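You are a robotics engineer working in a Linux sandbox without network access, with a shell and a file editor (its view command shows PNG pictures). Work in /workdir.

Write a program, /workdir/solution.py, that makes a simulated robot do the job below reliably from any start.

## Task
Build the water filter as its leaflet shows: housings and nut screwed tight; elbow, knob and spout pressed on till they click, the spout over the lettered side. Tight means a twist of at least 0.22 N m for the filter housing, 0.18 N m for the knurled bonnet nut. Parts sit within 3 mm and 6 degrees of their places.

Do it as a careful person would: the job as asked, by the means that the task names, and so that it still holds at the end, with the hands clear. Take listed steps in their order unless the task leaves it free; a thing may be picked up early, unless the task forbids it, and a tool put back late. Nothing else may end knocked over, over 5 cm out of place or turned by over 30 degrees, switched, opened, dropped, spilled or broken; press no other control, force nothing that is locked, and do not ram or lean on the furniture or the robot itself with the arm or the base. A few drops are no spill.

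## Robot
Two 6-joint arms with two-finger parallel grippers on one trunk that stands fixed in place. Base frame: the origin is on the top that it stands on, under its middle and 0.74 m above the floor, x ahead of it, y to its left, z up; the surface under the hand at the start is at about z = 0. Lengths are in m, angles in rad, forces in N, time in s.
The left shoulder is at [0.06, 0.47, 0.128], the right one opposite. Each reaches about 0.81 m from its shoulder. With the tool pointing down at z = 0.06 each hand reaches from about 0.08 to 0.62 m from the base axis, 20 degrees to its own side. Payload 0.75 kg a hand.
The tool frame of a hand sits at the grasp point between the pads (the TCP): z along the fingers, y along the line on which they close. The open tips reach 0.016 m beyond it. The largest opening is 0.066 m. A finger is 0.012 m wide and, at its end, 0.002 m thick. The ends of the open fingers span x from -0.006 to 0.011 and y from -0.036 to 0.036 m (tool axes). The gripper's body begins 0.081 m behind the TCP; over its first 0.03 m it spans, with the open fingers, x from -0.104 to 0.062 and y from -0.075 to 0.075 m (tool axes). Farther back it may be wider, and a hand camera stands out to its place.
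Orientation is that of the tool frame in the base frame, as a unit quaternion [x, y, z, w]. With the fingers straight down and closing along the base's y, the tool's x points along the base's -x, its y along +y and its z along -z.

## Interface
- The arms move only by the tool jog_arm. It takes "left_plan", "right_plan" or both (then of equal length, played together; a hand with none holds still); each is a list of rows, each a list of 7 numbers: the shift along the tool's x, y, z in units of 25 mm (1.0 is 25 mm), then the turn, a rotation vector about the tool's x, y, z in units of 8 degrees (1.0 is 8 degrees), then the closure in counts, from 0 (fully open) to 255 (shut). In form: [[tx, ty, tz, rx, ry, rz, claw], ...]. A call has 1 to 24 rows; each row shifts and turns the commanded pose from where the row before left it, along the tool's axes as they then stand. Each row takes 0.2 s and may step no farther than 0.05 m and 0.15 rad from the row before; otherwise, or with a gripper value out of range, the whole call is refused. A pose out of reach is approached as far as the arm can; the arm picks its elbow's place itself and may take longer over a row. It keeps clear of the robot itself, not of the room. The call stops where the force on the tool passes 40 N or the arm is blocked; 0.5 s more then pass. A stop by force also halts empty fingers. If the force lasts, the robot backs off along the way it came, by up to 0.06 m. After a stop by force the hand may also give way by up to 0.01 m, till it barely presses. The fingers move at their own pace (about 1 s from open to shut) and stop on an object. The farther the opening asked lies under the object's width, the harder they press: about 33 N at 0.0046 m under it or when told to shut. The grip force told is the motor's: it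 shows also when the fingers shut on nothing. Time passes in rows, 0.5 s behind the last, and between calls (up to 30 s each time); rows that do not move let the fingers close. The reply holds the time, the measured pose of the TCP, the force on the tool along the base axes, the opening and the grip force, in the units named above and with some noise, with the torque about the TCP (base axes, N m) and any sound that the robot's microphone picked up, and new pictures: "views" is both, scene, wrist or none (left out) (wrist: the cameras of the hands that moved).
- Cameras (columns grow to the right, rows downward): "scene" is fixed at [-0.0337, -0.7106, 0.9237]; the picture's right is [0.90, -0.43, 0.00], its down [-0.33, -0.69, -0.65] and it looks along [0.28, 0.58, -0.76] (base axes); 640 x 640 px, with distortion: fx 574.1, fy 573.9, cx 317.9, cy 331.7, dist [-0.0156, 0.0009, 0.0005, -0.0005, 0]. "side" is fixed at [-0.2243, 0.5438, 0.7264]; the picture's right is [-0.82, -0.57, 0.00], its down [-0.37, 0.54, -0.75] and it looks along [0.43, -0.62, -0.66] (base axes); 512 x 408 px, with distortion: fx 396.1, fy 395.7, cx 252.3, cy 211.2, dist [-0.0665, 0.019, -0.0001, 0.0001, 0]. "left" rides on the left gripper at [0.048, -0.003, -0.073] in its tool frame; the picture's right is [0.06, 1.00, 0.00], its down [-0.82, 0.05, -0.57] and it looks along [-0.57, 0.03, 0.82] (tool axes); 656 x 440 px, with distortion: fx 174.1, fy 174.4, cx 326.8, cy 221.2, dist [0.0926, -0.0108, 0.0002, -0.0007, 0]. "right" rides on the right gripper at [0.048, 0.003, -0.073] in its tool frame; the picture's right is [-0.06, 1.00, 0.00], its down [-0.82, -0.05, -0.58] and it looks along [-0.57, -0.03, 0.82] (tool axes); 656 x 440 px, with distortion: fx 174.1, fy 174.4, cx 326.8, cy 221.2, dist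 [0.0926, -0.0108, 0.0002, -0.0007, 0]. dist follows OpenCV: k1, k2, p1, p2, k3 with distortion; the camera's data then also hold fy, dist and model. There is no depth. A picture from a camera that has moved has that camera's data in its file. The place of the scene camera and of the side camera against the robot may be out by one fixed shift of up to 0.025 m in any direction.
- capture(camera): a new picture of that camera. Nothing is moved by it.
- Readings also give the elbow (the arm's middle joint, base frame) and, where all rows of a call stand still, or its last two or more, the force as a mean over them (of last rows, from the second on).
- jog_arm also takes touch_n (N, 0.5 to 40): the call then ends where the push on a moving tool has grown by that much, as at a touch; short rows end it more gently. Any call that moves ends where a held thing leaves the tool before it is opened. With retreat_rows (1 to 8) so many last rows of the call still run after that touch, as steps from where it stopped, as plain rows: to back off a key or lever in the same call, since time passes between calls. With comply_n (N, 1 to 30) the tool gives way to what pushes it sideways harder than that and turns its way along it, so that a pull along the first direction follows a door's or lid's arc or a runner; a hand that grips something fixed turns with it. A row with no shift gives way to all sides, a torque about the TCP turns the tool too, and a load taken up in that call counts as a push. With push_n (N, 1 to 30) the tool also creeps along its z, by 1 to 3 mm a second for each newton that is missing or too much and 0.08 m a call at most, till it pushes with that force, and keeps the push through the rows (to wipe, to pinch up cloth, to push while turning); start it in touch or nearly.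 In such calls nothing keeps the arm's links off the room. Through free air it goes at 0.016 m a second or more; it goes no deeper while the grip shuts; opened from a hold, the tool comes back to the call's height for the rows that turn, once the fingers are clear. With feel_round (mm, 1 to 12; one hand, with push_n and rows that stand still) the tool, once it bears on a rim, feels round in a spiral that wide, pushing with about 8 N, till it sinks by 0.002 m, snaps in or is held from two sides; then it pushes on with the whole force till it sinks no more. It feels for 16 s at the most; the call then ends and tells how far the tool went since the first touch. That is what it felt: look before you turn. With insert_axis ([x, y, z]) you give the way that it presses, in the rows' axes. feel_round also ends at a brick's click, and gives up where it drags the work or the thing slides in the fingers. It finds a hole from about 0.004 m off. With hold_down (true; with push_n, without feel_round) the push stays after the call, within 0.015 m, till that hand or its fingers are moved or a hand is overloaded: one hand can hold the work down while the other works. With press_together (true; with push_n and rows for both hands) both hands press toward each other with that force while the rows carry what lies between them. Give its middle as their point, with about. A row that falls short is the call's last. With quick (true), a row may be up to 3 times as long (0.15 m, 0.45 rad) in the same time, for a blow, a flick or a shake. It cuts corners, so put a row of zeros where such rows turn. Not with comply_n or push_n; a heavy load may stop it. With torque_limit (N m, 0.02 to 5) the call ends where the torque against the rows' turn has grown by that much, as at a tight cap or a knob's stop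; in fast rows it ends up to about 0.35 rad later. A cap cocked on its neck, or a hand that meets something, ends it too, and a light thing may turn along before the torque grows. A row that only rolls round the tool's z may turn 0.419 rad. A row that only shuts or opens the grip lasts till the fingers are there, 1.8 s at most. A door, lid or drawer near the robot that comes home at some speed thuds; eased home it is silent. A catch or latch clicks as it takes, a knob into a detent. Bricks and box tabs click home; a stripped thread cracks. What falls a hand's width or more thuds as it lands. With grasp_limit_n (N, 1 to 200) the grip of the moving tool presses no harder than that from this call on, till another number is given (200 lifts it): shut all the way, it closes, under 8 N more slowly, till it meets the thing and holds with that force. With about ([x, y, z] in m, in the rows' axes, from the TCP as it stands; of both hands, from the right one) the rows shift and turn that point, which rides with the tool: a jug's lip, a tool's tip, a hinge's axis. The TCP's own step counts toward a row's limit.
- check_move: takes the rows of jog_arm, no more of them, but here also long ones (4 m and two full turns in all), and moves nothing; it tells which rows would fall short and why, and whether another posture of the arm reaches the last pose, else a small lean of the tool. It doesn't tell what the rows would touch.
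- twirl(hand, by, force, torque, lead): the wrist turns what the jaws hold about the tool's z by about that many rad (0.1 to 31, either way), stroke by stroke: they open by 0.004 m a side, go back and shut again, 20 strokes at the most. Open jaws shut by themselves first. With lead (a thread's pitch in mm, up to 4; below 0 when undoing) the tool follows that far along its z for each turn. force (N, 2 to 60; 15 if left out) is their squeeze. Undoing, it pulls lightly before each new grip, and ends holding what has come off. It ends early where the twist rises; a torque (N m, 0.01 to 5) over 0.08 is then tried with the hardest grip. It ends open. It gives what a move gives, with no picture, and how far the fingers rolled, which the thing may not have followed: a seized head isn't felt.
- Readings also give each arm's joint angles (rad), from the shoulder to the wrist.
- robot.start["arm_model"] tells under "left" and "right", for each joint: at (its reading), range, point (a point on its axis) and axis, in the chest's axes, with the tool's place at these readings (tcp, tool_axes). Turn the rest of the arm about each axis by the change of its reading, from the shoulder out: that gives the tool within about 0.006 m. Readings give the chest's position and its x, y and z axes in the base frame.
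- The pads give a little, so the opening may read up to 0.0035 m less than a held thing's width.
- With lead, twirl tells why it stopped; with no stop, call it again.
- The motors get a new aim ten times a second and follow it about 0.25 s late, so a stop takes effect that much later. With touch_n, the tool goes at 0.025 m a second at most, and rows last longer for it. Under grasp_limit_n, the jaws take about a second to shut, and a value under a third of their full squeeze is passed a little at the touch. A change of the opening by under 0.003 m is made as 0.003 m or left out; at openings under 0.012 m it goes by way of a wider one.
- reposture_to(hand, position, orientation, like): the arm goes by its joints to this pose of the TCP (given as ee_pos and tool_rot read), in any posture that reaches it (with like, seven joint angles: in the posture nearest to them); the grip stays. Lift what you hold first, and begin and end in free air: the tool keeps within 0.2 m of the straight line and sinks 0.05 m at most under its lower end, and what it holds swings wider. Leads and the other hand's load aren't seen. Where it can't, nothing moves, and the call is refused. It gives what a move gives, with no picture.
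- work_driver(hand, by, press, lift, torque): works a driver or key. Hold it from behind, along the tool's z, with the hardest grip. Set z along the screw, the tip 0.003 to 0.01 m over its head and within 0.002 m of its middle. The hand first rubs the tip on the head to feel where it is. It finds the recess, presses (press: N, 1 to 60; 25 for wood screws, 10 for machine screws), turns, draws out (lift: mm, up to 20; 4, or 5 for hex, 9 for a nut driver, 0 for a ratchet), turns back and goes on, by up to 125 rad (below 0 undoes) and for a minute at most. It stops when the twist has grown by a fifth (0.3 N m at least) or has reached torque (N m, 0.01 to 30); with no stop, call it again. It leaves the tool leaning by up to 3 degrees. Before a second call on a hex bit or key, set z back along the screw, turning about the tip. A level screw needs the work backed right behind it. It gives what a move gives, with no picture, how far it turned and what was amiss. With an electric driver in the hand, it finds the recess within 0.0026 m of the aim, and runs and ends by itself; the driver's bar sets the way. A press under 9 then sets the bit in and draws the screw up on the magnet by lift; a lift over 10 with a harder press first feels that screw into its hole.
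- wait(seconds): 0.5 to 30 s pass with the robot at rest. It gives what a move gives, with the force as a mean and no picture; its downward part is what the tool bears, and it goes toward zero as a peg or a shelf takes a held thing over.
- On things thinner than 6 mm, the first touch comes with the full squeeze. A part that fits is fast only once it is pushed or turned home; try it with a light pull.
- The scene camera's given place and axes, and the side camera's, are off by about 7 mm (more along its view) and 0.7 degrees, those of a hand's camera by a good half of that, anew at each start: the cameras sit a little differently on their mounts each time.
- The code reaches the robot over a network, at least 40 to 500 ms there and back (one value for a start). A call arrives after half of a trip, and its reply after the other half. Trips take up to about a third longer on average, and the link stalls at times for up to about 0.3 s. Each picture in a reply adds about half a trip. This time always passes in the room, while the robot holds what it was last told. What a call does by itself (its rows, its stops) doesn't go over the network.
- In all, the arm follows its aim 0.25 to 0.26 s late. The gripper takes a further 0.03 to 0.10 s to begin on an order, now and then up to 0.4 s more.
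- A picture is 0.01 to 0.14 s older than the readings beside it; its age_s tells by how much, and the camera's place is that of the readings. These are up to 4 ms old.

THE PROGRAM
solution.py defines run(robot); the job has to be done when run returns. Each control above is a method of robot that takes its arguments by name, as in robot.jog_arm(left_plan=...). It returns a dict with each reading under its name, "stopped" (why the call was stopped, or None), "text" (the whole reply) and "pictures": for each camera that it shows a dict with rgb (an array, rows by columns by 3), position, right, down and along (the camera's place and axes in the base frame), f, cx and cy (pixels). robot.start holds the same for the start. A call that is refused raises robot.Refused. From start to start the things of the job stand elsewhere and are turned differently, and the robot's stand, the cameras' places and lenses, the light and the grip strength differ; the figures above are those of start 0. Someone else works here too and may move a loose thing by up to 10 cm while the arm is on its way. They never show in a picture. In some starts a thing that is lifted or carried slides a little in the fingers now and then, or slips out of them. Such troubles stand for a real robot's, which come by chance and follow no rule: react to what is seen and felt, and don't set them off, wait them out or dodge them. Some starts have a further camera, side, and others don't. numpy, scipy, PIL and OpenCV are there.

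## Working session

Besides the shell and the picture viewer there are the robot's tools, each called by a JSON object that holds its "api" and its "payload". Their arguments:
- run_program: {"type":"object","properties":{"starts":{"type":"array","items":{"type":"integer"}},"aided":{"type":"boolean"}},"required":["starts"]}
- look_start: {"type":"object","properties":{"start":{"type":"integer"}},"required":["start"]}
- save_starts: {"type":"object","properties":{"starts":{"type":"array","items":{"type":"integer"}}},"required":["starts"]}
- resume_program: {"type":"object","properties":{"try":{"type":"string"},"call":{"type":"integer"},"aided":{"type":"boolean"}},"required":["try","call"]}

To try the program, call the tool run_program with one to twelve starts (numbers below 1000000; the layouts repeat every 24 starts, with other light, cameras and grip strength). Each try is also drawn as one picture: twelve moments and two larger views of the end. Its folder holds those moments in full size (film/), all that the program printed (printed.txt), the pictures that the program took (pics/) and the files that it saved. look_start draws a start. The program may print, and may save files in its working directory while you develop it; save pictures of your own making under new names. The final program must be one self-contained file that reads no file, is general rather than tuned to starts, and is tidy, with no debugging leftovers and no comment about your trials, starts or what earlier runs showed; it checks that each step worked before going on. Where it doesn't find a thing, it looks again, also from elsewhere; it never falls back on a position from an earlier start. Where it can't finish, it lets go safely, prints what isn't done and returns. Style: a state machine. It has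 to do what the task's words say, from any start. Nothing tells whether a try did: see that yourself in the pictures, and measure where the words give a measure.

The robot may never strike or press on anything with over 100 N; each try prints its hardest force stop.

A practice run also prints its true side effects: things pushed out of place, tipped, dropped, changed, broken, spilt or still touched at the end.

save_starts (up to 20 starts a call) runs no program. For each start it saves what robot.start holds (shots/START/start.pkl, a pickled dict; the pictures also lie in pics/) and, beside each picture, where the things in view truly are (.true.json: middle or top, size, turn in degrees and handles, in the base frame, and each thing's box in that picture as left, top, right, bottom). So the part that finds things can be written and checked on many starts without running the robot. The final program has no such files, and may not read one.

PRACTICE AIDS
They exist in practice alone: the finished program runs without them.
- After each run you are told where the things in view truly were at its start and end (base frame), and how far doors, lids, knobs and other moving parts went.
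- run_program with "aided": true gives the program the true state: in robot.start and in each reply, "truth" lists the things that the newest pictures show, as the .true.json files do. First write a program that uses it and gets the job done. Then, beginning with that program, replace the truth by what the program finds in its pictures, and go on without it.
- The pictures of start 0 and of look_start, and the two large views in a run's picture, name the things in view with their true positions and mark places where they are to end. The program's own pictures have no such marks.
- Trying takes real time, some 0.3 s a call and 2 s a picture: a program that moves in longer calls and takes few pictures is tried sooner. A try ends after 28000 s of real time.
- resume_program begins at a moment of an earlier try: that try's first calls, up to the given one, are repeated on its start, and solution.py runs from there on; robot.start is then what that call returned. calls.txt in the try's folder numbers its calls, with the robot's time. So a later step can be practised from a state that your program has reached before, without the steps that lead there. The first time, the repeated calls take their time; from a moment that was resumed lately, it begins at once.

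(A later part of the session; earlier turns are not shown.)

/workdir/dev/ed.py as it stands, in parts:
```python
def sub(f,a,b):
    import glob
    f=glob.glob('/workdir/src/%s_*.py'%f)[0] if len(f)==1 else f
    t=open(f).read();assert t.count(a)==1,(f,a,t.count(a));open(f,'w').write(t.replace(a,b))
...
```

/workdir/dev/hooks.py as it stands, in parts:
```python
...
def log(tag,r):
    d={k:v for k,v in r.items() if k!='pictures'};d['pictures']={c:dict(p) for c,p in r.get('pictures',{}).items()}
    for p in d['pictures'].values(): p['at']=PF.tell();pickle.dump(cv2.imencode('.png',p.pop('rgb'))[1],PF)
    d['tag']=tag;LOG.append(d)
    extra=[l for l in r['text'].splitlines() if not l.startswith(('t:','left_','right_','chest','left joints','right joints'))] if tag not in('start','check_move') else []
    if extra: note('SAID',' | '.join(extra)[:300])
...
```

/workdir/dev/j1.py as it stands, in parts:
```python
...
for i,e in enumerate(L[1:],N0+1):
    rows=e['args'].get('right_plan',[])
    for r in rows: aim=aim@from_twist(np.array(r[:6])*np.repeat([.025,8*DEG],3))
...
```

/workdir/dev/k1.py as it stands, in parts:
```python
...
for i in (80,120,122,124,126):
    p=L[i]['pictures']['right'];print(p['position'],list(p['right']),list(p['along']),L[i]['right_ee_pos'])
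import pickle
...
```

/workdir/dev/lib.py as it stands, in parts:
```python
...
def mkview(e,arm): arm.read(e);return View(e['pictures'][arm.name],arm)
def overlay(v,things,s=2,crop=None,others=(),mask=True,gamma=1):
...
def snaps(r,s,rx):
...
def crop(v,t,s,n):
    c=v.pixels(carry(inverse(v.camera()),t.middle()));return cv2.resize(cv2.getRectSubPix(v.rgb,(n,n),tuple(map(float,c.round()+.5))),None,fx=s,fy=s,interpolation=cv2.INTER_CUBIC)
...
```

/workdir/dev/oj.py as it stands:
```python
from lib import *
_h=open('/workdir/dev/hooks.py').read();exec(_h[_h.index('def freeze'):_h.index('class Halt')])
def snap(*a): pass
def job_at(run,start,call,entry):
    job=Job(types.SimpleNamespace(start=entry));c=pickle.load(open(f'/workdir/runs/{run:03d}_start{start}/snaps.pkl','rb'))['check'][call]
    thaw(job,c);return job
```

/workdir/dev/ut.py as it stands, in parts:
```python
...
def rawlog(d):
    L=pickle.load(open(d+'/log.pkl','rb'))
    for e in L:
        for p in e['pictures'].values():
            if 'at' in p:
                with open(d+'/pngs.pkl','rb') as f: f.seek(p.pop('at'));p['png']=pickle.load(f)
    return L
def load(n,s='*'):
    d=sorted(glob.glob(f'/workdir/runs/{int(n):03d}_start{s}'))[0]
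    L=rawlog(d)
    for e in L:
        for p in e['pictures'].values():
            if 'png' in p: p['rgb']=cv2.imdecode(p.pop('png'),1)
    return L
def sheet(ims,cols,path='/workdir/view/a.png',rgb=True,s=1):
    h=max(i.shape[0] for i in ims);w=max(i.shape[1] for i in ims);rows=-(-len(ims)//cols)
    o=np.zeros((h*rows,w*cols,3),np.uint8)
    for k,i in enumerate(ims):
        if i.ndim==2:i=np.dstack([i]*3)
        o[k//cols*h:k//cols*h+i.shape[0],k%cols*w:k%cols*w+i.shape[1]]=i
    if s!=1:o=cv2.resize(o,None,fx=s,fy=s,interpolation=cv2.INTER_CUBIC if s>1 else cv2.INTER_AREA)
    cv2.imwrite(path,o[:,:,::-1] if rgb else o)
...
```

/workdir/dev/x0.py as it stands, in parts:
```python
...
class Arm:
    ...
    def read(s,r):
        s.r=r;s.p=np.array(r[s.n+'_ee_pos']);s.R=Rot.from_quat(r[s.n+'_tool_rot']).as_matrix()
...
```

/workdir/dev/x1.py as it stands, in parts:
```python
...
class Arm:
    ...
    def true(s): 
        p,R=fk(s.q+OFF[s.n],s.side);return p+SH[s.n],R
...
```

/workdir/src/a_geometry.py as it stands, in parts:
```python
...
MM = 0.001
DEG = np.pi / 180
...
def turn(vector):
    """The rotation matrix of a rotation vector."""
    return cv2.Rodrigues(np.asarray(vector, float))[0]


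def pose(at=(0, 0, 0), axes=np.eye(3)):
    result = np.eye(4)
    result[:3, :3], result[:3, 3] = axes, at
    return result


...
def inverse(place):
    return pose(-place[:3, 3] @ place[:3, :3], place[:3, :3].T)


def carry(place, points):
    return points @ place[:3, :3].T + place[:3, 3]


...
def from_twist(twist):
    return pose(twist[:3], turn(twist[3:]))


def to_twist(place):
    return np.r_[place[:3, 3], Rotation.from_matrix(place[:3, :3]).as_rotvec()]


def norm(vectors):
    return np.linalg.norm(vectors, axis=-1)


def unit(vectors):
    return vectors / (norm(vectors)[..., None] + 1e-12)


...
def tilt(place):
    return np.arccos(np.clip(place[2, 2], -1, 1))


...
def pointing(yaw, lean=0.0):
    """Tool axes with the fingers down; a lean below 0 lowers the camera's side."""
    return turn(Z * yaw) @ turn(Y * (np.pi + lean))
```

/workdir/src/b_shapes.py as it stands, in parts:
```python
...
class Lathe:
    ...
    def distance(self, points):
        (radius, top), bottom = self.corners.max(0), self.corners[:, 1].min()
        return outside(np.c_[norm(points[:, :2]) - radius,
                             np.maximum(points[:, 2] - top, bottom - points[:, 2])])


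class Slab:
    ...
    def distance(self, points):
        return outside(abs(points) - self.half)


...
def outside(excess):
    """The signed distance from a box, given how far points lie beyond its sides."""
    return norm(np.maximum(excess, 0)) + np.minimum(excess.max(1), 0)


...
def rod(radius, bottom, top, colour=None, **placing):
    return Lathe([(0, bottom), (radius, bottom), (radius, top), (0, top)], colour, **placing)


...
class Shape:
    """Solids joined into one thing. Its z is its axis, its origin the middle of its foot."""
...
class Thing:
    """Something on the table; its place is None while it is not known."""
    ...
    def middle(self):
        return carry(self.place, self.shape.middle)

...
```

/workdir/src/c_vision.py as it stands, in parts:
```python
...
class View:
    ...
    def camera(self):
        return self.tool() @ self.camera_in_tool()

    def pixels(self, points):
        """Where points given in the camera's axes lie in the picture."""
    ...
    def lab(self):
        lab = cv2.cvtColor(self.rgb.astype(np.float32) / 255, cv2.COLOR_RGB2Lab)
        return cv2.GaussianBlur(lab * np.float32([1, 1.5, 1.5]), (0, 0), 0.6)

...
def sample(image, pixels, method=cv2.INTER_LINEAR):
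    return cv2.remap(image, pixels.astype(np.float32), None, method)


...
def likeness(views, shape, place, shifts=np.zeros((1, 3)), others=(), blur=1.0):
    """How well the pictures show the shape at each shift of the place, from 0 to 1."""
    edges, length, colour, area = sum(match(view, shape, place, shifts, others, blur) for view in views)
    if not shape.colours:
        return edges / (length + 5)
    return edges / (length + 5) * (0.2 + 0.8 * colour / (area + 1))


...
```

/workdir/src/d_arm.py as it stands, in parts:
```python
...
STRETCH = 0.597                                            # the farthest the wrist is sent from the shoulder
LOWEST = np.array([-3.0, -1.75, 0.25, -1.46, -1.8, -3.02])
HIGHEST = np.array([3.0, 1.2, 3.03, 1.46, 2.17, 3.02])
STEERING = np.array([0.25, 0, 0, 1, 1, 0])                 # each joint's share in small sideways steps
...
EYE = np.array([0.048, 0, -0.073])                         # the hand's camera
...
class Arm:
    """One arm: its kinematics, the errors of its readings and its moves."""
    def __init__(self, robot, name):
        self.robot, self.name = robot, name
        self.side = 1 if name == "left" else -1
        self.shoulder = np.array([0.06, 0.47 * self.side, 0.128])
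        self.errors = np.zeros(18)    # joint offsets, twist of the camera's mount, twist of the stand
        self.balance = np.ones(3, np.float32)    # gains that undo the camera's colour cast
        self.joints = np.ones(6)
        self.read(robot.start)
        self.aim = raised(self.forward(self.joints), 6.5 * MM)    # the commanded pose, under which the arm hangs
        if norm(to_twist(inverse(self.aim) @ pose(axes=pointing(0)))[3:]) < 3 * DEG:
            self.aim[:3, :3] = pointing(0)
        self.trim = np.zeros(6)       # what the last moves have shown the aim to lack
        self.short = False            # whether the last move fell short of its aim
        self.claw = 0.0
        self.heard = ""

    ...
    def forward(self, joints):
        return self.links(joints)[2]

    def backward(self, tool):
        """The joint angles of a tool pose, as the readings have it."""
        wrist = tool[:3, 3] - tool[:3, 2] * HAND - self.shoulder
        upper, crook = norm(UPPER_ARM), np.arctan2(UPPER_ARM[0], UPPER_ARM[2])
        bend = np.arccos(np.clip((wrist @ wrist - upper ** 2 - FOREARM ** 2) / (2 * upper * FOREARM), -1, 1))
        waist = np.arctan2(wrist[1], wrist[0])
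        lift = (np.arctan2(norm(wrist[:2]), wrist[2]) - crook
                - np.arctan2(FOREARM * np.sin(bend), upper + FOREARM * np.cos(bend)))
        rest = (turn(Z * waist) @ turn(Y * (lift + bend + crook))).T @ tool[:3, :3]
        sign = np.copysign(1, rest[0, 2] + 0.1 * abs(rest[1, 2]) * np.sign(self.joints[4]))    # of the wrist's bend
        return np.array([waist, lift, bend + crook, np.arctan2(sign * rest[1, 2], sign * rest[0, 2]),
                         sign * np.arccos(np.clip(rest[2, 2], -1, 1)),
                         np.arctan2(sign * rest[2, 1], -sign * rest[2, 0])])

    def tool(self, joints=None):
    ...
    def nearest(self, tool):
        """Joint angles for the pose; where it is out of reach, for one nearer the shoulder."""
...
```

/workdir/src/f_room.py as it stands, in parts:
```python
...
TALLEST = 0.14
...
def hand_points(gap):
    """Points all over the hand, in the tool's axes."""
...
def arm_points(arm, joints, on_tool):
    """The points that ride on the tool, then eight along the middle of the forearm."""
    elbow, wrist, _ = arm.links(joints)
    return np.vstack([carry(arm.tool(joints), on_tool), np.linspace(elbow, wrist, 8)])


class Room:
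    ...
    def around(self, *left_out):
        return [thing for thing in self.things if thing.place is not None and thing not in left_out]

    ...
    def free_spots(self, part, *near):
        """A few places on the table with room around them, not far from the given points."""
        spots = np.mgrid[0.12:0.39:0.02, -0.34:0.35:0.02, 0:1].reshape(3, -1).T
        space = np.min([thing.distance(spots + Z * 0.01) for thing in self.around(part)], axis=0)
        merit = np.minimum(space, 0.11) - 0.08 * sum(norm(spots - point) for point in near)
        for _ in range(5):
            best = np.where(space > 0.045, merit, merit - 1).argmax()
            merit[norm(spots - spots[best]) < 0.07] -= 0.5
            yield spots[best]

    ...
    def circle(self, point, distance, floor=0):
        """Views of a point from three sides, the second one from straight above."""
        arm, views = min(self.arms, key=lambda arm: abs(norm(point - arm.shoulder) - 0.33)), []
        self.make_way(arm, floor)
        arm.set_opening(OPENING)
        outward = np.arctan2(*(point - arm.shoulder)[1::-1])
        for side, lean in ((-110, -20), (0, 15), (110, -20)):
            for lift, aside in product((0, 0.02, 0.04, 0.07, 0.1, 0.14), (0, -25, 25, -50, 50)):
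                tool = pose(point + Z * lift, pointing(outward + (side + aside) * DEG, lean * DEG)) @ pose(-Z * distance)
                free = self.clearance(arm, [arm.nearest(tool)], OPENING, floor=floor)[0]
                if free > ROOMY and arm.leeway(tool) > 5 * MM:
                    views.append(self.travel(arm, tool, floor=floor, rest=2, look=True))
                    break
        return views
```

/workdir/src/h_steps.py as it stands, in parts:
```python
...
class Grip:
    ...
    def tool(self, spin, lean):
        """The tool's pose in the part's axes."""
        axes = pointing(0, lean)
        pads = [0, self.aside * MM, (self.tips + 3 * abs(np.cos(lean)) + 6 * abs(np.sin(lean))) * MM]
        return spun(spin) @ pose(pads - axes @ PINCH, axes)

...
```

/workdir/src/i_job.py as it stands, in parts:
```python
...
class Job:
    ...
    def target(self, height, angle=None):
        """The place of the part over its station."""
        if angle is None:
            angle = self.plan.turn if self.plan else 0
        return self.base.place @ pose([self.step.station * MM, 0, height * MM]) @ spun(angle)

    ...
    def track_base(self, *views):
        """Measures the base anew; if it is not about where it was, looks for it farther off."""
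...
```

```bash
cd /workdir/dev && export OMP_NUM_THREADS=1 OPENBLAS_NUM_THREADS=1 && cat > t3.py <<'E'
from oj import *
L=rawlog('/workdir/runs/048_start121')
print([(i,e['t'],e['heard']) for i,e in enumerate(L) if e.get('heard')])
C=pickle.load(open('/workdir/runs/048_start121/snaps.pkl','rb'))['check']
print([(k,c['state']) for k,c in C.items() if 160<k<412])
job=job_at(48,121,176,L[176]);sp=[t for t in job.room.things if t.kind=='spout'][0];a=job.arms[1]
print(to_twist(sp.place))
for i,e in enumerate(L[:411]):
    if i>120 and e['tag']=='jog_arm' and 'right_plan' in e['args']:
        q0=a.joints;a.read(e)
        # replay rows backwards from the end pose
        T=a.forward(a.joints);ds=[]
        for r in e['args']['right_plan'][::-1]:
            q=a.backward(T);P=arm_points(a,q,hand_points(a.gap));d=sp.distance(P);ds.append((round(d[:-8].min()*1000),round(d[-8:].min()*1000)))
            T=T@inverse(from_twist(np.array(r[:6])*np.repeat([0.025,8*DEG],3)))
        print(i,e['t'],min(ds),min(d[1] for d in ds),e['right_ee_pos'])
ims=[]
idx=[(i,n) for i,e in enumerate(L) for n in e['pictures'] if 170<=i<=410 and n=='right']
for i,n in idx:
    im=cv2.imdecode(L[i]['pictures'][n]['png'],1);ims.append(lab(cv2.resize(im,None,fx=.55,fy=.55,interpolation=cv2.INTER_AREA),i))
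sheet(ims,4)
E
python t3.py
```

```text
[(234, 432.8, 'snap'), (958, 1573.6, 'snap'), (1418, 2331.6, 'thud')]
[(164, 'scrutinise'), (176, 'choose_grip'), (178, 'approach'), (185, 'grasp'), (187, 'bring'), (191, 'insert'), (203, 'release'), (206, 'sight'), (217, 'choose_grip'), (219, 'approach'), (227, 'grasp'), (228, 'push_home'), (234, 'release'), (237, 'inspect'), (246, 'choose_grip'), (248, 'approach'), (256, 'grasp'), (258, 'bring'), (265, 'insert'), (270, 'release'), (273, 'press'), (296, 'inspect'), (297, 'choose_grip'), (299, 'approach'), (307, 'grasp'), (309, 'bring'), (316, 'insert'), (321, 'release'), (324, 'press'), (345, 'inspect'), (346, 'choose_grip'), (350, 'approach'), (357, 'grasp'), (359, 'bring'), (363, 'insert'), (369, 'release'), (372, 'inspect'), (373, 'choose_grip'), (375, 'approach'), (383, 'grasp'), (385, 'bring'), (389, 'insert'), (398, 'release'), (401, 'inspect'), (402, 'choose_grip'), (406, 'approach'), (410, 'recover')]
[ 0.275 -0.508  0.018 -0.22  -0.458 -1.65 ]
123 210.1 (74, 284) 284 [0.3174, -0.48, 0.213]
126 214.9 (82, 287) 287 [0.2895, -0.5301, 0.2064]
128 246.8 (72, 286) 286 [0.2802, -0.4214, 0.2213]
169 305.5 (68, 269) 267 [0.2799, -0.3034, 0.1233]
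170 306.9 (120, 267) 267 [0.2751, -0.2937, 0.1147]
173 311.7 (95, 253) 249 [0.3017, -0.3196, 0.1135]
176 316.6 (49, 210) 210 [0.301, -0.3553, 0.1068]
180 348.8 (39, 172) 172 [0.2787, -0.3416, 0.0799]
181 349.9 (39, 165) 165 [0.2783, -0.3408, 0.0704]
182 351.1 (36, 151) 151 [0.2773, -0.3403, 0.0522]
183 351.8 (34, 146) 146 [0.2772, -0.3405, 0.0458]
184 352.6 (34, 145) 145 [0.2773, -0.3403, 0.0442]
185 353.4 (34, 145) 145 [0.2773, -0.3403, 0.0442]
186 354.9 (35, 144) 144 [0.2767, -0.3394, 0.0434]
187 356.3 (36, 151) 151 [0.278, -0.3404, 0.0743]
189 360.6 (64, 192) 192 [0.2227, 0.0809, 0.1112]
190 362.3 (441, 306) 306 [0.225, 0.0794, 0.1007]
191 363.1 (441, 306) 306 [0.225, 0.0793, 0.1006]
192 364.3 (439, 306) 306 [0.224, 0.0787, 0.093]
193 365.1 (439, 306) 306 [0.2243, 0.0797, 0.0918]
194 365.9 (439, 306) 306 [0.2243, 0.0791, 0.0903]
195 366.7 (439, 306) 306 [0.2242, 0.0792, 0.0887]
196 367.5 (438, 306) 306 [0.2242, 0.0793, 0.0875]
197 368.2 (439, 306) 306 [0.2241, 0.0795, 0.0862]
198 369.0 (438, 305) 305 [0.2231, 0.0793, 0.0822]
199 369.8 (438, 305) 305 [0.2231, 0.0792, 0.0821]
200 370.7 (438, 305) 305 [0.223, 0.0793, 0.0817]
201 371.5 (438, 305) 305 [0.223, 0.0792, 0.0817]
202 372.3 (438, 305) 305 [0.223, 0.0789, 0.0808]
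203 373.1 (438, 305) 305 [0.223, 0.0789, 0.0808]
204 374.2 (437, 305) 305 [0.2241, 0.0778, 0.0808]
205 375.9 (439, 305) 305 [0.2249, 0.0781, 0.1152]
206 377.2 (443, 305) 305 [0.2252, 0.0781, 0.1162]
208 383.1 (78, 291) 291 [0.2774, -0.4225, 0.2193]
328 573.0 (87, 295) 295 [0.1896, -0.0543, 0.0838]
329 574.7 (327, 322) 322 [0.1878, -0.0547, 0.0716]
330 575.5 (327, 321) 321 [0.1875, -0.0541, 0.0658]
331 576.3 (325, 320) 320 [0.187, -0.0555, 0.0612]
332 577.1 (325, 320) 320 [0.1868, -0.0552, 0.0602]
333 577.9 (325, 320) 320 [0.1867, -0.0552, 0.0596]
334 578.7 (325, 320) 320 [0.1867, -0.0552, 0.0595]
335 579.5 (325, 320) 320 [0.1866, -0.0552, 0.0595]
336 580.2 (325, 320) 320 [0.1865, -0.0551, 0.0588]
337 581.0 (325, 320) 320 [0.1862, -0.0552, 0.0562]
338 581.8 (325, 319) 319 [0.1866, -0.0552, 0.0532]
339 582.6 (325, 319) 319 [0.1864, -0.0552, 0.0507]
340 583.4 (325, 319) 319 [0.1863, -0.0552, 0.0507]
341 584.2 (325, 319) 319 [0.1862, -0.0551, 0.0507]
342 585.0 (325, 319) 319 [0.1861, -0.0551, 0.0507]
343 586.0 (324, 319) 319 [0.186, -0.0551, 0.0507]
344 586.7 (324, 319) 319 [0.1859, -0.0551, 0.0507]
345 588.3 (320, 317) 317 [0.1874, -0.0548, 0.0758]
346 589.3 (327, 322) 322 [0.1872, -0.0547, 0.0768]
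348 596.1 (78, 291) 290 [0.2778, -0.4204, 0.2181]
409 674.5 (77, 290) 290 [0.2824, -0.4054, 0.2181]
410 677.1 (34, 176) 176 [0.2814, -0.3979, 0.0792]
```

View /workdir/view/a.png

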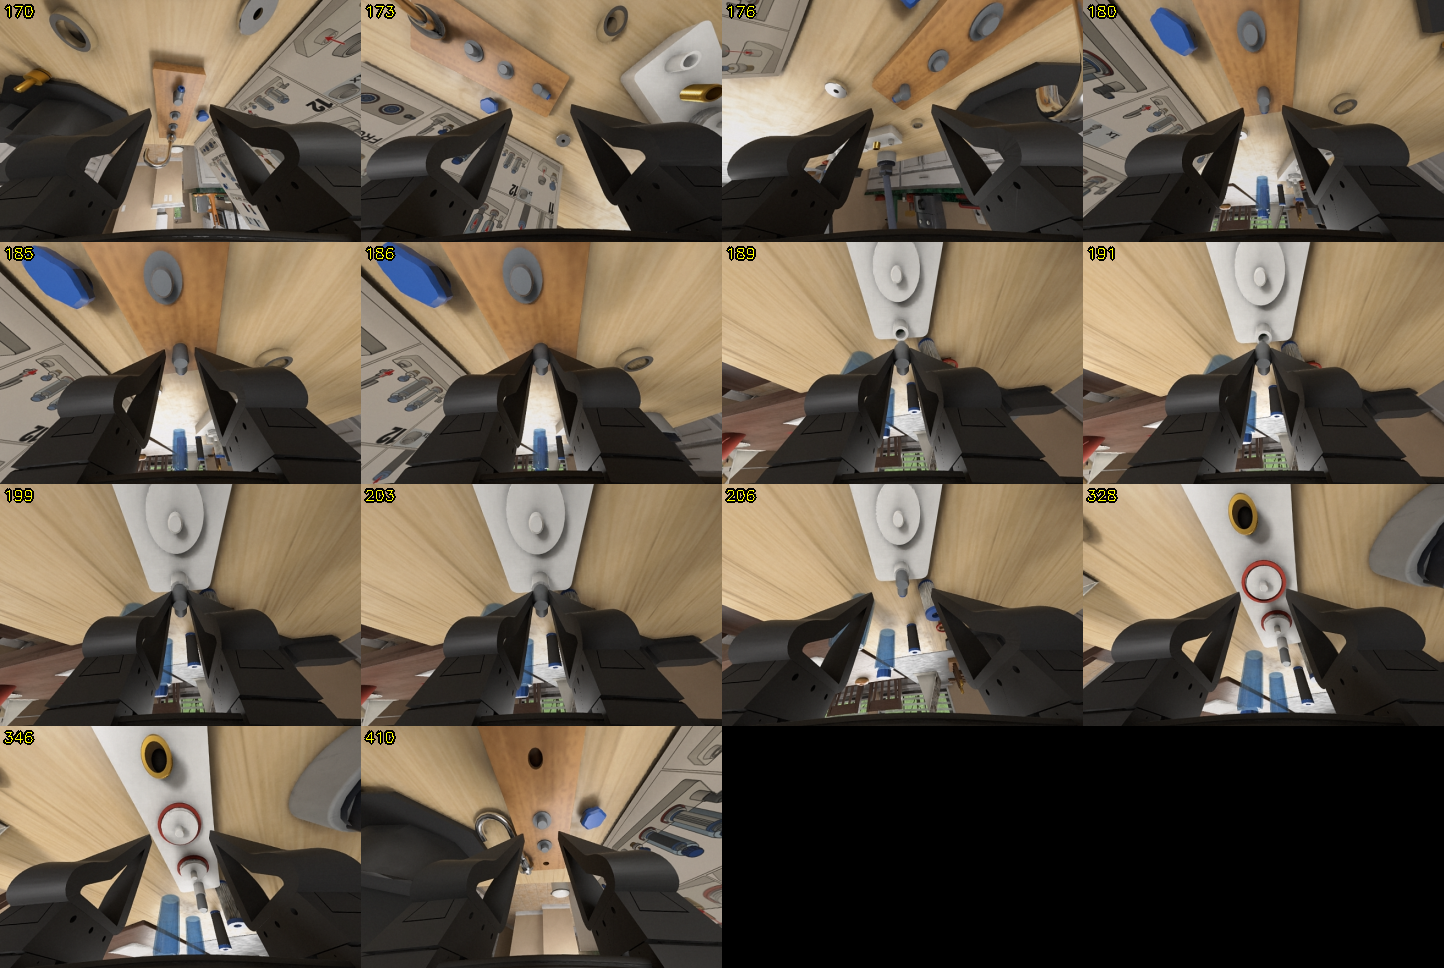

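```bash
cd /workdir/dev && export OMP_NUM_THREADS=1 OPENBLAS_NUM_THREADS=1 && ls ../runs/048_start121/film && cat > t3.py <<'E'
from oj import *
L=rawlog('/workdir/runs/048_start121')
job=job_at(48,121,176,L[176]);sp=[t for t in job.room.things if t.kind=='spout'][0]
ims=[]
for i,e in enumerate(L[:411]):
    for n,p in e['pictures'].items():
        if i>=120:
            p['rgb']=cv2.imdecode(p['png'],1);v=mkview(e,job.arms[n=='right'])
            c=carry(inverse(v.camera()),sp.middle());px=v.pixels(c)
            if c[2]>0 and sample(v.free,px[None,None])[0,0]>.5:
                ims.append(lab(crop(v,sp,3,70) if norm(c)>.3 else crop(v,sp,1,210),'%d t%d'%(i,e['t'])))
sheet(ims,6)
E
python t3.py
```

```text
00_0s.png
01_41s.png
02_119s.png
03_195s.png
04_364s.png
05_526s.png
06_799s.png
07_1105s.png
08_1362s.png
09_1589s.png
10_1973s.png
11_2332s.png
```

View /workdir/view/a.png

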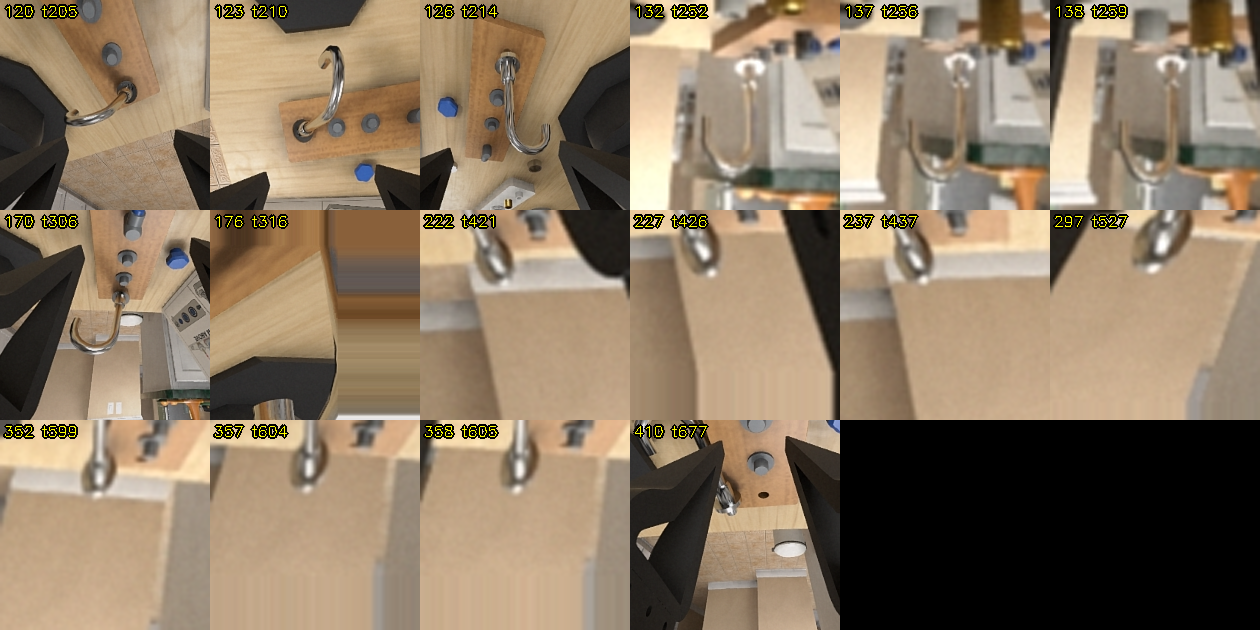

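```bash
cd /workdir/dev && export OMP_NUM_THREADS=1 OPENBLAS_NUM_THREADS=1 && cat > t3.py <<'E'
from oj import *
L=rawlog('/workdir/runs/048_start121')
job=job_at(48,121,176,L[176]);sp=[t for t in job.room.things if t.kind=='spout'][0];a=job.arms[1]
ims=[]
for i in (176,180,185,186):
    e=L[i];p=e['pictures']['right'];p['rgb']=cv2.imdecode(p['png'],1);v=mkview(e,a)
    P=carry(inverse(a.tool())@sp.place,sp.shape.hull)/MM
    d=outside(np.maximum((-104,-75,-200)-P,P-(62,75,-81)));print(i,P[d.argmin()],d.min(),e['right_wrist_force'])
    ims.append(overlay(v,[sp]+[t for t in job.room.things if t.kind in('rack','stopper')],1,mask=False))
for i in range(180,190): print(i,L[i].get('right_wrist_force'))
f=cv2.imread('/workdir/runs/048_start121/film/04_364s.png')[:,:,::-1];print(f.shape)
ims=ims[:2]+[ims[3],cv2.resize(f,(440,440))]
sheet(ims,2)
E
python t3.py
```

```text
176 [ 24.378 107.769 -22.997] 66.61958123881864 [9.6, 3.7, 0.3]
180 [101.34   20.704 -66.136] 42.054772076964966 [8.9, 3.3, -0.2]
185 [ 96.327  19.684 -97.302] 34.32700842665207 [1.1, 0.6, 5.1]
186 [ 96.639  19.749 -98.492] 34.63899878610249 [-2.0, 0.0, 3.7]
180 [8.9, 3.3, -0.2]
181 [0.7, -0.5, 5.1]
182 [0.0, 0.2, 5.8]
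183 [0.4, -0.4, 5.8]
184 [1.4, 0.3, 5.4]
185 [1.1, 0.6, 5.1]
186 [-2.0, 0.0, 3.7]
187 [2.0, 0.5, -6.9]
188 None
189 [-4.9, -17.9, -3.5]
(400, 640, 3)
```

View /workdir/view/a.png

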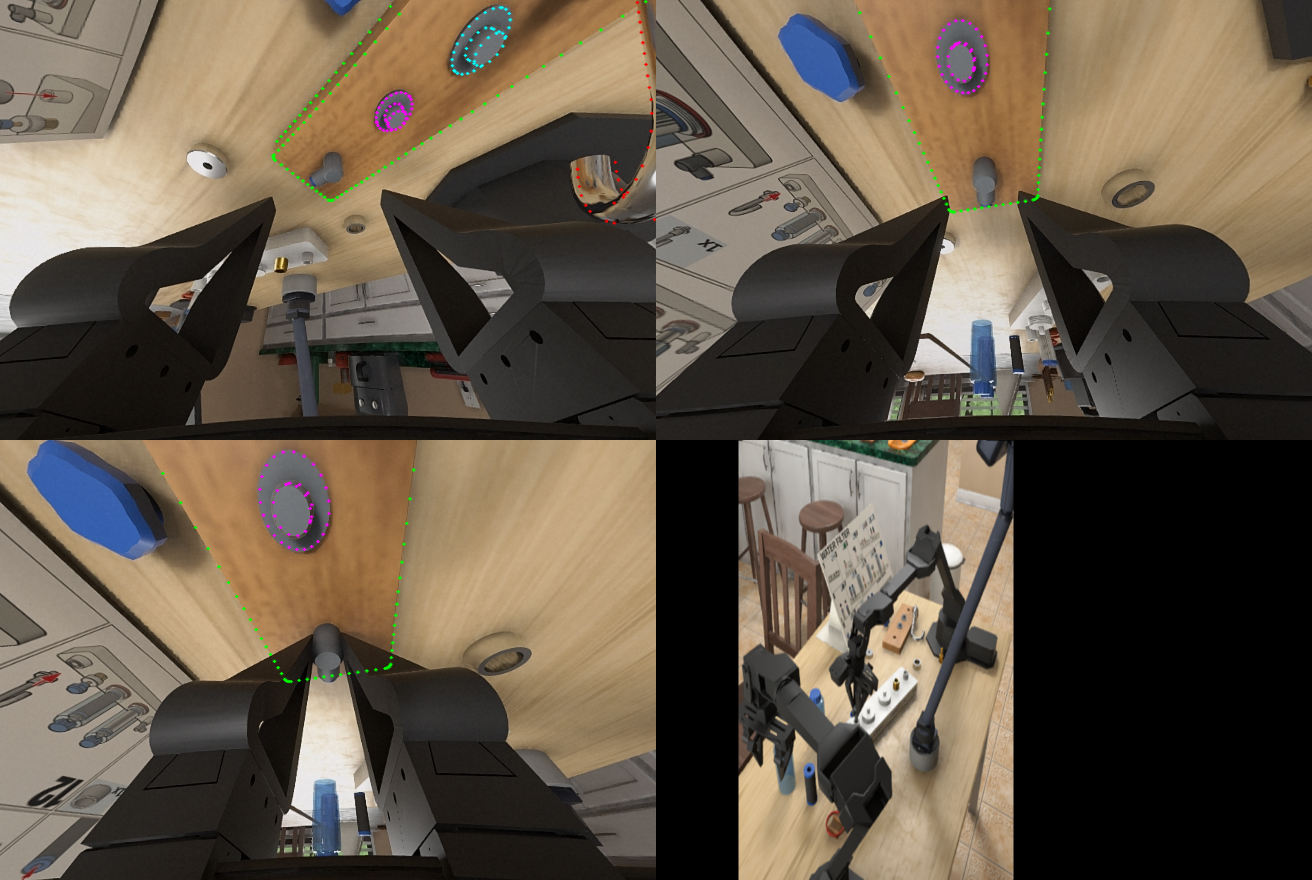

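```bash
cd /workdir/dev && export OMP_NUM_THREADS=1 OPENBLAS_NUM_THREADS=1 && cat > t3.py <<'E'
from lib import *
ims=[]
for s in (116,117,118,120,122,124):
    for v,p,T in snaps(48,s,'check valve (hover|at|over)'):
        im=crop(v,p,7,30);o=overlay(v,[p],7,210,mask=False);ims+=[lab(im,str(s)+v.name[11:])]+([o] if 'over ' not in v.name[11:].replace('hover','') else [])
sheet(ims,5)
E
python t3.py; python - <<'E'
import json,glob
for f in glob.glob('/workdir/shots/0/pics/*.true.json'):
    for t in json.load(open(f))['things']:
        if 'check' in t['name']: print(t)
E
```

```text
{'name': 'green check valve', 'centre': [0.259, 0.093, 0.006], 'size': [0.012, 0.012, 0.012], 'yaw': -91.0, 'tilt': 0, 'foot_top_z': [0.0, 0.012]}
{'name': 'green check valve', 'centre': [0.259, 0.093, 0.006], 'size': [0.012, 0.012, 0.012], 'yaw': -91.0, 'tilt': 0, 'foot_top_z': [0.0, 0.012], 'box': [280, 305, 286, 311]}
{'name': 'green check valve', 'centre': [0.259, 0.093, 0.006], 'size': [0.012, 0.012, 0.012], 'yaw': -91.0, 'tilt': 0, 'foot_top_z': [0.0, 0.012], 'box': [523, 40, 545, 57]}
{'name': 'green check valve', 'centre': [0.259, 0.093, 0.006], 'size': [0.012, 0.012, 0.012], 'yaw': -91.0, 'tilt': 0, 'foot_top_z': [0.0, 0.012], 'box': [333, 107, 340, 117]}
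```

View /workdir/view/a.png

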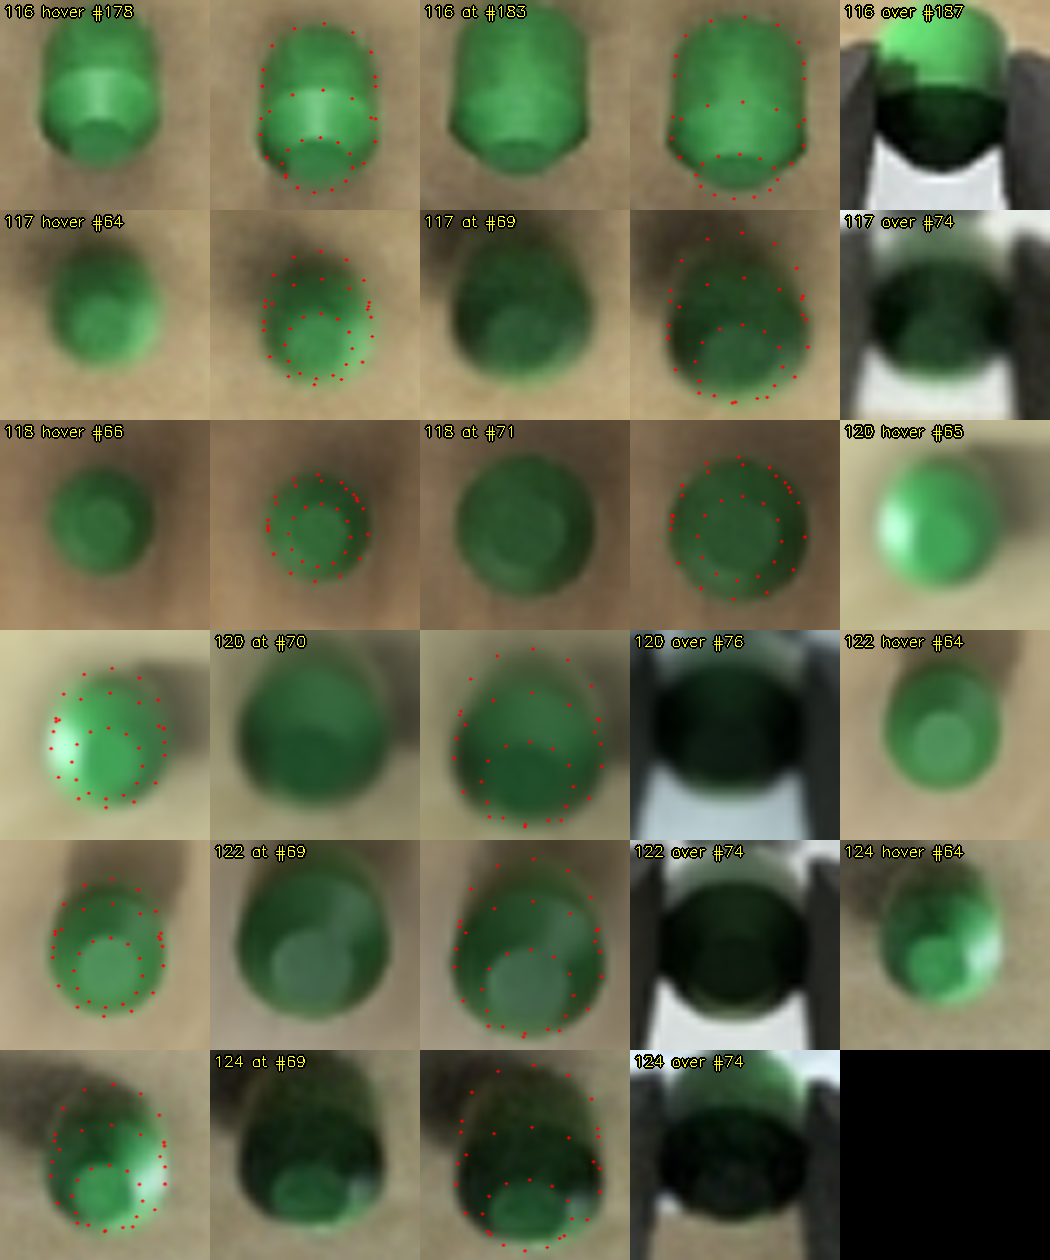

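```bash
cd /workdir/dev && export OMP_NUM_THREADS=1 OPENBLAS_NUM_THREADS=1 && cat ed.py && grep -n "self.joints = np.ones\|LOWEST\|HIGHEST" ../src/*.py && cat > _e.py <<'E'
from ed import *
sub('d',"LOWEST = np.array([-3.0, -1.75, 0.25, -1.46, -1.8, -3.02])","LOWEST = np.array([-3.0, -1.75, 0.25, -2.6, 0.25, -3.02])  # the wrist stays bent, or it might flip over")
sub('d',"HIGHEST = np.array([3.0, 1.2, 3.03, 1.46, 2.17, 3.02])","HIGHEST = np.array([3.0, 1.2, 3.03, 2.6, 2.17, 3.02])")
sub('d',"        self.joints = np.ones(6)\n","")
sub('d',"""        sign = np.copysign(1, rest[0, 2] + 0.1 * abs(rest[1, 2]) * np.sign(self.joints[4]))    # of the wrist's bend
        return np.array([waist, lift, bend + crook, np.arctan2(sign * rest[1, 2], sign * rest[0, 2]),
                         sign * np.arccos(np.clip(rest[2, 2], -1, 1)),
                         np.arctan2(sign * rest[2, 1], -sign * rest[2, 0])])
""","""        return np.array([waist, lift, bend + crook, np.arctan2(rest[1, 2], rest[0, 2]), tilt(rest),
                         np.arctan2(rest[2, 1], -rest[2, 0])])
""")
sub('f',"""        space = np.min([thing.distance(spots + Z * 0.01) for thing in self.around(part)], axis=0)
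""","""        space = np.min([thing.distance(spots + Z * height) - hand for thing in self.around(part)
                        for height, hand in ((0.01, 0), (0.12, 0.05))], axis=0)
""")
sub('f',"""        for side, lean in ((-110, -20), (0, 15), (110, -20)):
            for lift, aside in product((0, 0.02, 0.04, 0.07, 0.1, 0.14), (0, -25, 25, -50, 50)):
                tool = pose(point + Z * lift, pointing(outward + (side + aside) * DEG, lean * DEG)) @ pose(-Z * distance)
""","""        hinge = unit(np.cross(Z, [0.22, 0.2 * arm.side, 0] - point))    # tips the hand toward the open table
        for side, lean in ((-110, -20), (0, 15), (110, -20)):
            for tip, lift, aside in product((0, 15, 30), (0, 0.02, 0.04, 0.07, 0.1, 0.14), (0, -25, 25, -50, 50)):
                axes = turn(hinge * tip * DEG) @ pointing(outward + (side + aside) * DEG, lean * DEG)
                tool = pose(point + Z * lift, axes) @ pose(-Z * distance)
""")
E
python _e.py && cat > t3.py <<'E'
from oj import *
L=rawlog('/workdir/runs/048_start121')
job=job_at(48,121,1162,L[1162]);a=job.arms[1]
e=L[1167];p=e['pictures']['right'];p['rgb']=cv2.imdecode(p['png'],1);v=mkview(e,a);print(a.joints)
job.part.place=v.tool()@job.held
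print(to_twist(inverse(job.target(68))@job.part.place))
try: job.track_base(v)
except Trouble as t: print(t)
sheet([overlay(v,[job.base,job.part],2,others=job.room.around(),mask=False)],1)
L=pickle.load(open('/workdir/runs/048_start118/log.pkl','rb'))
job=job_at(48,118,83,L[83]);R=job.room
R.make_way=lambda *a:0;Arm.leeway=lambda s,t:1
for P in ([-19,80,6],[70,10,6],[120,26,6],[0,-70,6],[30,65,6]):
  P=np.array(P)*MM
  for d,f in((.07,0),(.045,0),(.2,TALLEST)):
    R.travel=lambda arm,tool,**k:(carry(arm.tool(arm.nearest(tool)),EYE)-P)
    print(P,d,[(round(norm(x)*1000),round(np.arctan2(x[1],x[0])/DEG),round(np.arccos(unit(x)[2])/DEG)) for x in R.circle(P,d,f)])
E
python t3.py
```

```text
def sub(f,a,b):
    import glob
    f=glob.glob('/workdir/src/%s_*.py'%f)[0] if len(f)==1 else f
    t=open(f).read();assert t.count(a)==1,(f,a,t.count(a));open(f,'w').write(t.replace(a,b))
def cut(f,a,z,b):
    """replaces from a up to (not including) z"""
    import glob
    f=glob.glob('/workdir/src/%s_*.py'%f)[0] if len(f)==1 else f
    t=open(f).read();assert t.count(a)==1,(f,a,t.count(a));i=t.index(a);j=t.index(z,i+len(a)) if z else len(t);open(f,'w').write(t[:i]+b+t[j:])
../src/d_arm.py:5:LOWEST = np.array([-3.0, -1.75, 0.25, -1.46, -1.8, -3.02])
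../src/d_arm.py:6:HIGHEST = np.array([3.0, 1.2, 3.03, 1.46, 2.17, 3.02])
../src/d_arm.py:34:        self.joints = np.ones(6)
../src/d_arm.py:98:        return self.overreach(tool) <= 0 and (joints >= LOWEST).all() and (joints <= HIGHEST).all()
../src/d_arm.py:107:        return np.clip(self.joints_for(tool), LOWEST, HIGHEST)
[ 0.863 -0.33   2.903  2.051  0.835 -2.607]
[-0.002 -0.013  0.013 -0.036  0.061  0.049]
base moved [-1.6  0.6  0.8  2.1 -0.5 -1.3] [0.471]
[-0.019  0.08   0.006] 0.07 [(209, 21, 42), (184, 98, 30)]
[-0.019  0.08   0.006] 0.045 []
[-0.019  0.08   0.006] 0.2 [(292, 3, 41), (295, 17, 27), (277, 111, 28)]
[0.07  0.01  0.006] 0.07 [(164, 16, 45), (219, 65, 11)]
[0.07  0.01  0.006] 0.045 [(175, 3, 38), (219, 66, 17)]
[0.07  0.01  0.006] 0.2 [(277, -19, 30), (277, -39, 5), (277, 117, 27)]
[0.12  0.026 0.006] 0.07 [(167, -12, 34), (171, 123, 3), (170, 161, 18)]
[0.12  0.026 0.006] 0.045 [(185, -12, 27), (197, 123, 5), (167, -143, 10)]
[0.12  0.026 0.006] 0.2 [(277, -12, 30), (277, -47, 4), (277, 136, 16)]
[ 0.    -0.07   0.006] 0.07 [(159, -24, 62)]
[ 0.    -0.07   0.006] 0.045 []
[ 0.    -0.07   0.006] 0.2 [(277, -114, 28), (295, -21, 27), (293, 12, 37)]
[0.03  0.065 0.006] 0.07 [(178, 28, 43), (243, 42, 18), (210, 106, 26)]
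[0.03  0.065 0.006] 0.045 [(189, 11, 39)]
[0.03  0.065 0.006] 0.2 [(277, -26, 34), (277, 18, 17), (277, 119, 28)]
```

View /workdir/view/a.png

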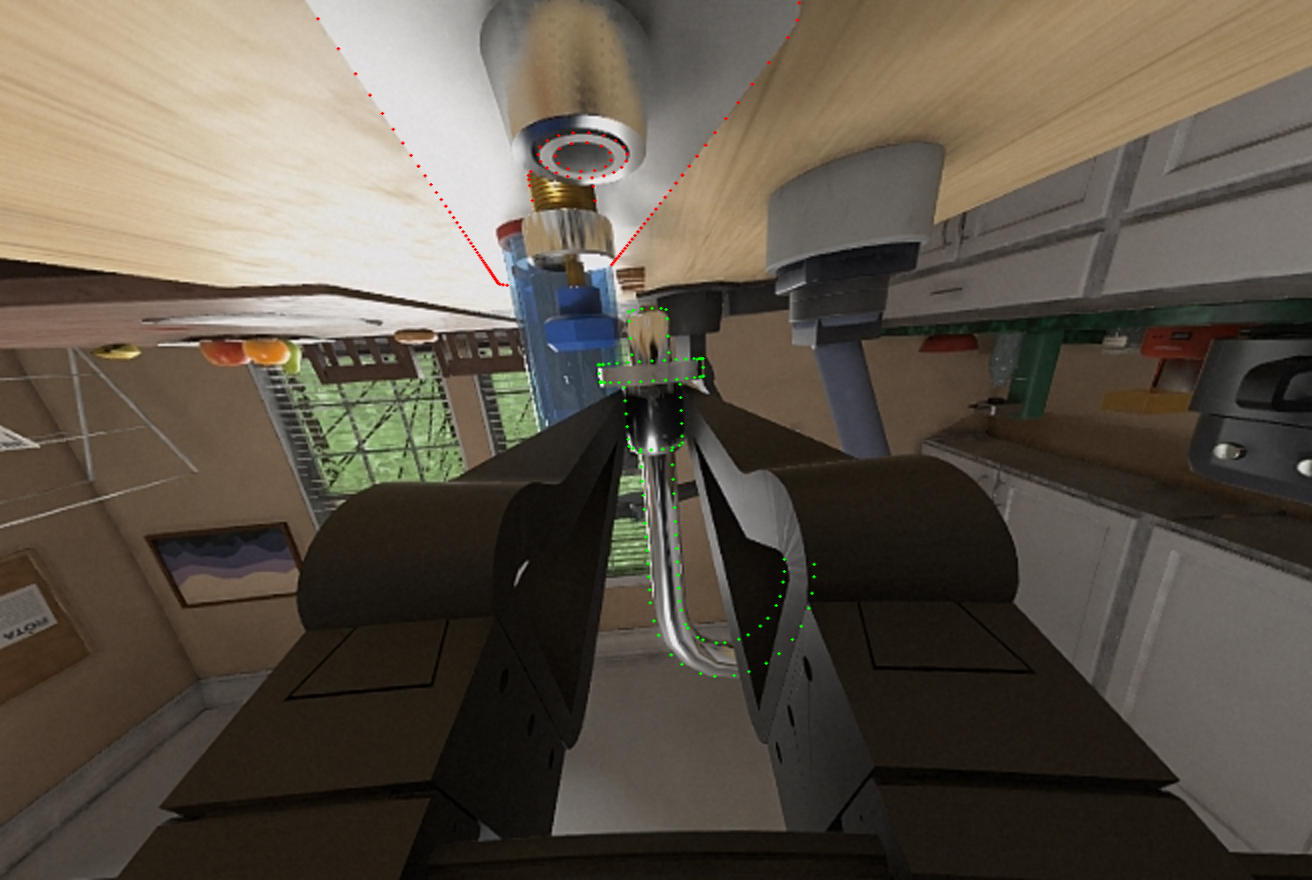

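```bash
cd /workdir/dev && export OMP_NUM_THREADS=1 OPENBLAS_NUM_THREADS=1 && cat > t3.py <<'E'
from oj import *
ims=[]
for s in (118,121,116):
    L=rawlog('/workdir/runs/048_start%d'%s)
    job=job_at(48,s,58,L[58]);T=Thing('robot',pose());T.shape=Shape(*T.shape.solids[:3])
    k=0
    for i in (3,21,27,34,49,58):
        i=min((j for j in range(1,59) if L[j]['pictures']),key=lambda j:abs(j-i));e=L[i]
        for n,p in e['pictures'].items():
            p['rgb']=cv2.imdecode(p['png'],1);v=mkview(e,job.arms[n=='right'])
            im=overlay(v,[T],2,mask=False,gamma=.7);c=v.pixels(carry(inverse(v.camera()),Z*.07))*2
            ims.append(lab(cv2.getRectSubPix(im,(240,330),tuple(map(float,c))),(s,i)))
sheet(ims,6)
E
python t3.py
```

```text
(no output)
```

View /workdir/view/a.png

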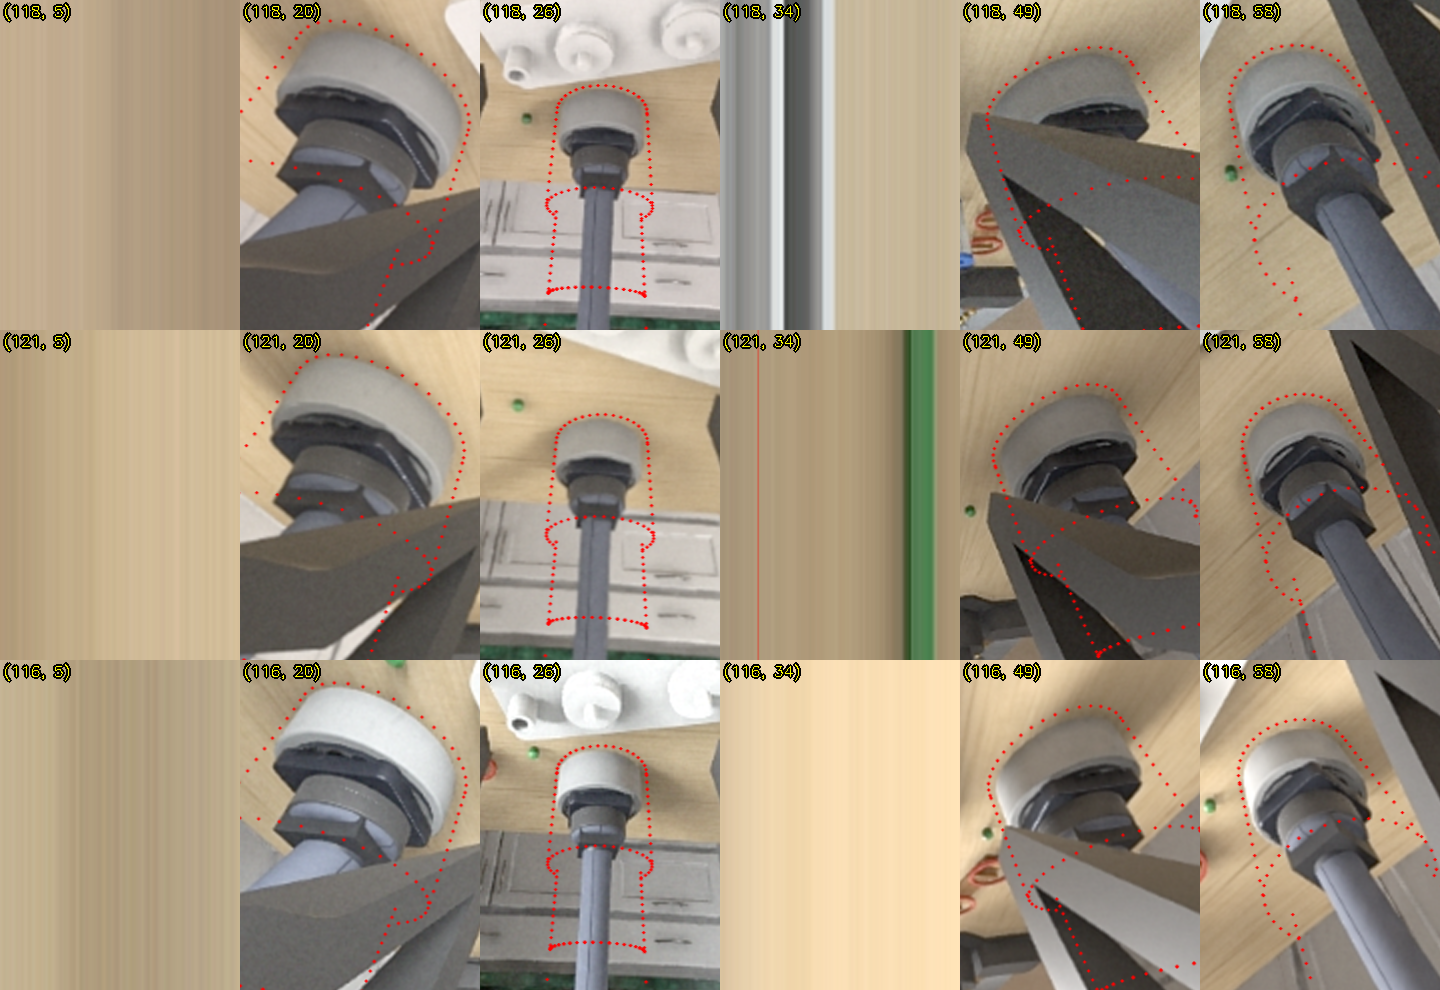

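```bash
cd /workdir/dev && export OMP_NUM_THREADS=1 OPENBLAS_NUM_THREADS=1 && cat > t3.py <<'E'
from oj import *
ims=[]
for s in (118,121):
    L=rawlog('/workdir/runs/048_start%d'%s)
    job=job_at(48,s,58,L[58]);T=Thing('robot',pose());T.shape=Shape(rod(52,0,72),rod(38,72,120),rod(20,120,220),rod(20,220,320),rod(20,320,420))
    k=0
    for i in (21,27,29,52,55,58):
        i=min((j for j in range(1,59) if L[j]['pictures']),key=lambda j:abs(j-i));e=L[i]
        for n,p in e['pictures'].items():
            p['rgb']=cv2.imdecode(p['png'],1);v=mkview(e,job.arms[n=='right'])
            im=overlay(v,[T],2,mask=False,gamma=.7);c=v.pixels(carry(inverse(v.camera()),Z*.17))*2
            ims.append(lab(cv2.getRectSubPix(im,(330,400),tuple(map(float,c))),(s,i)))
sheet(ims,4)
E
python t3.py
```

```text
(no output)
```

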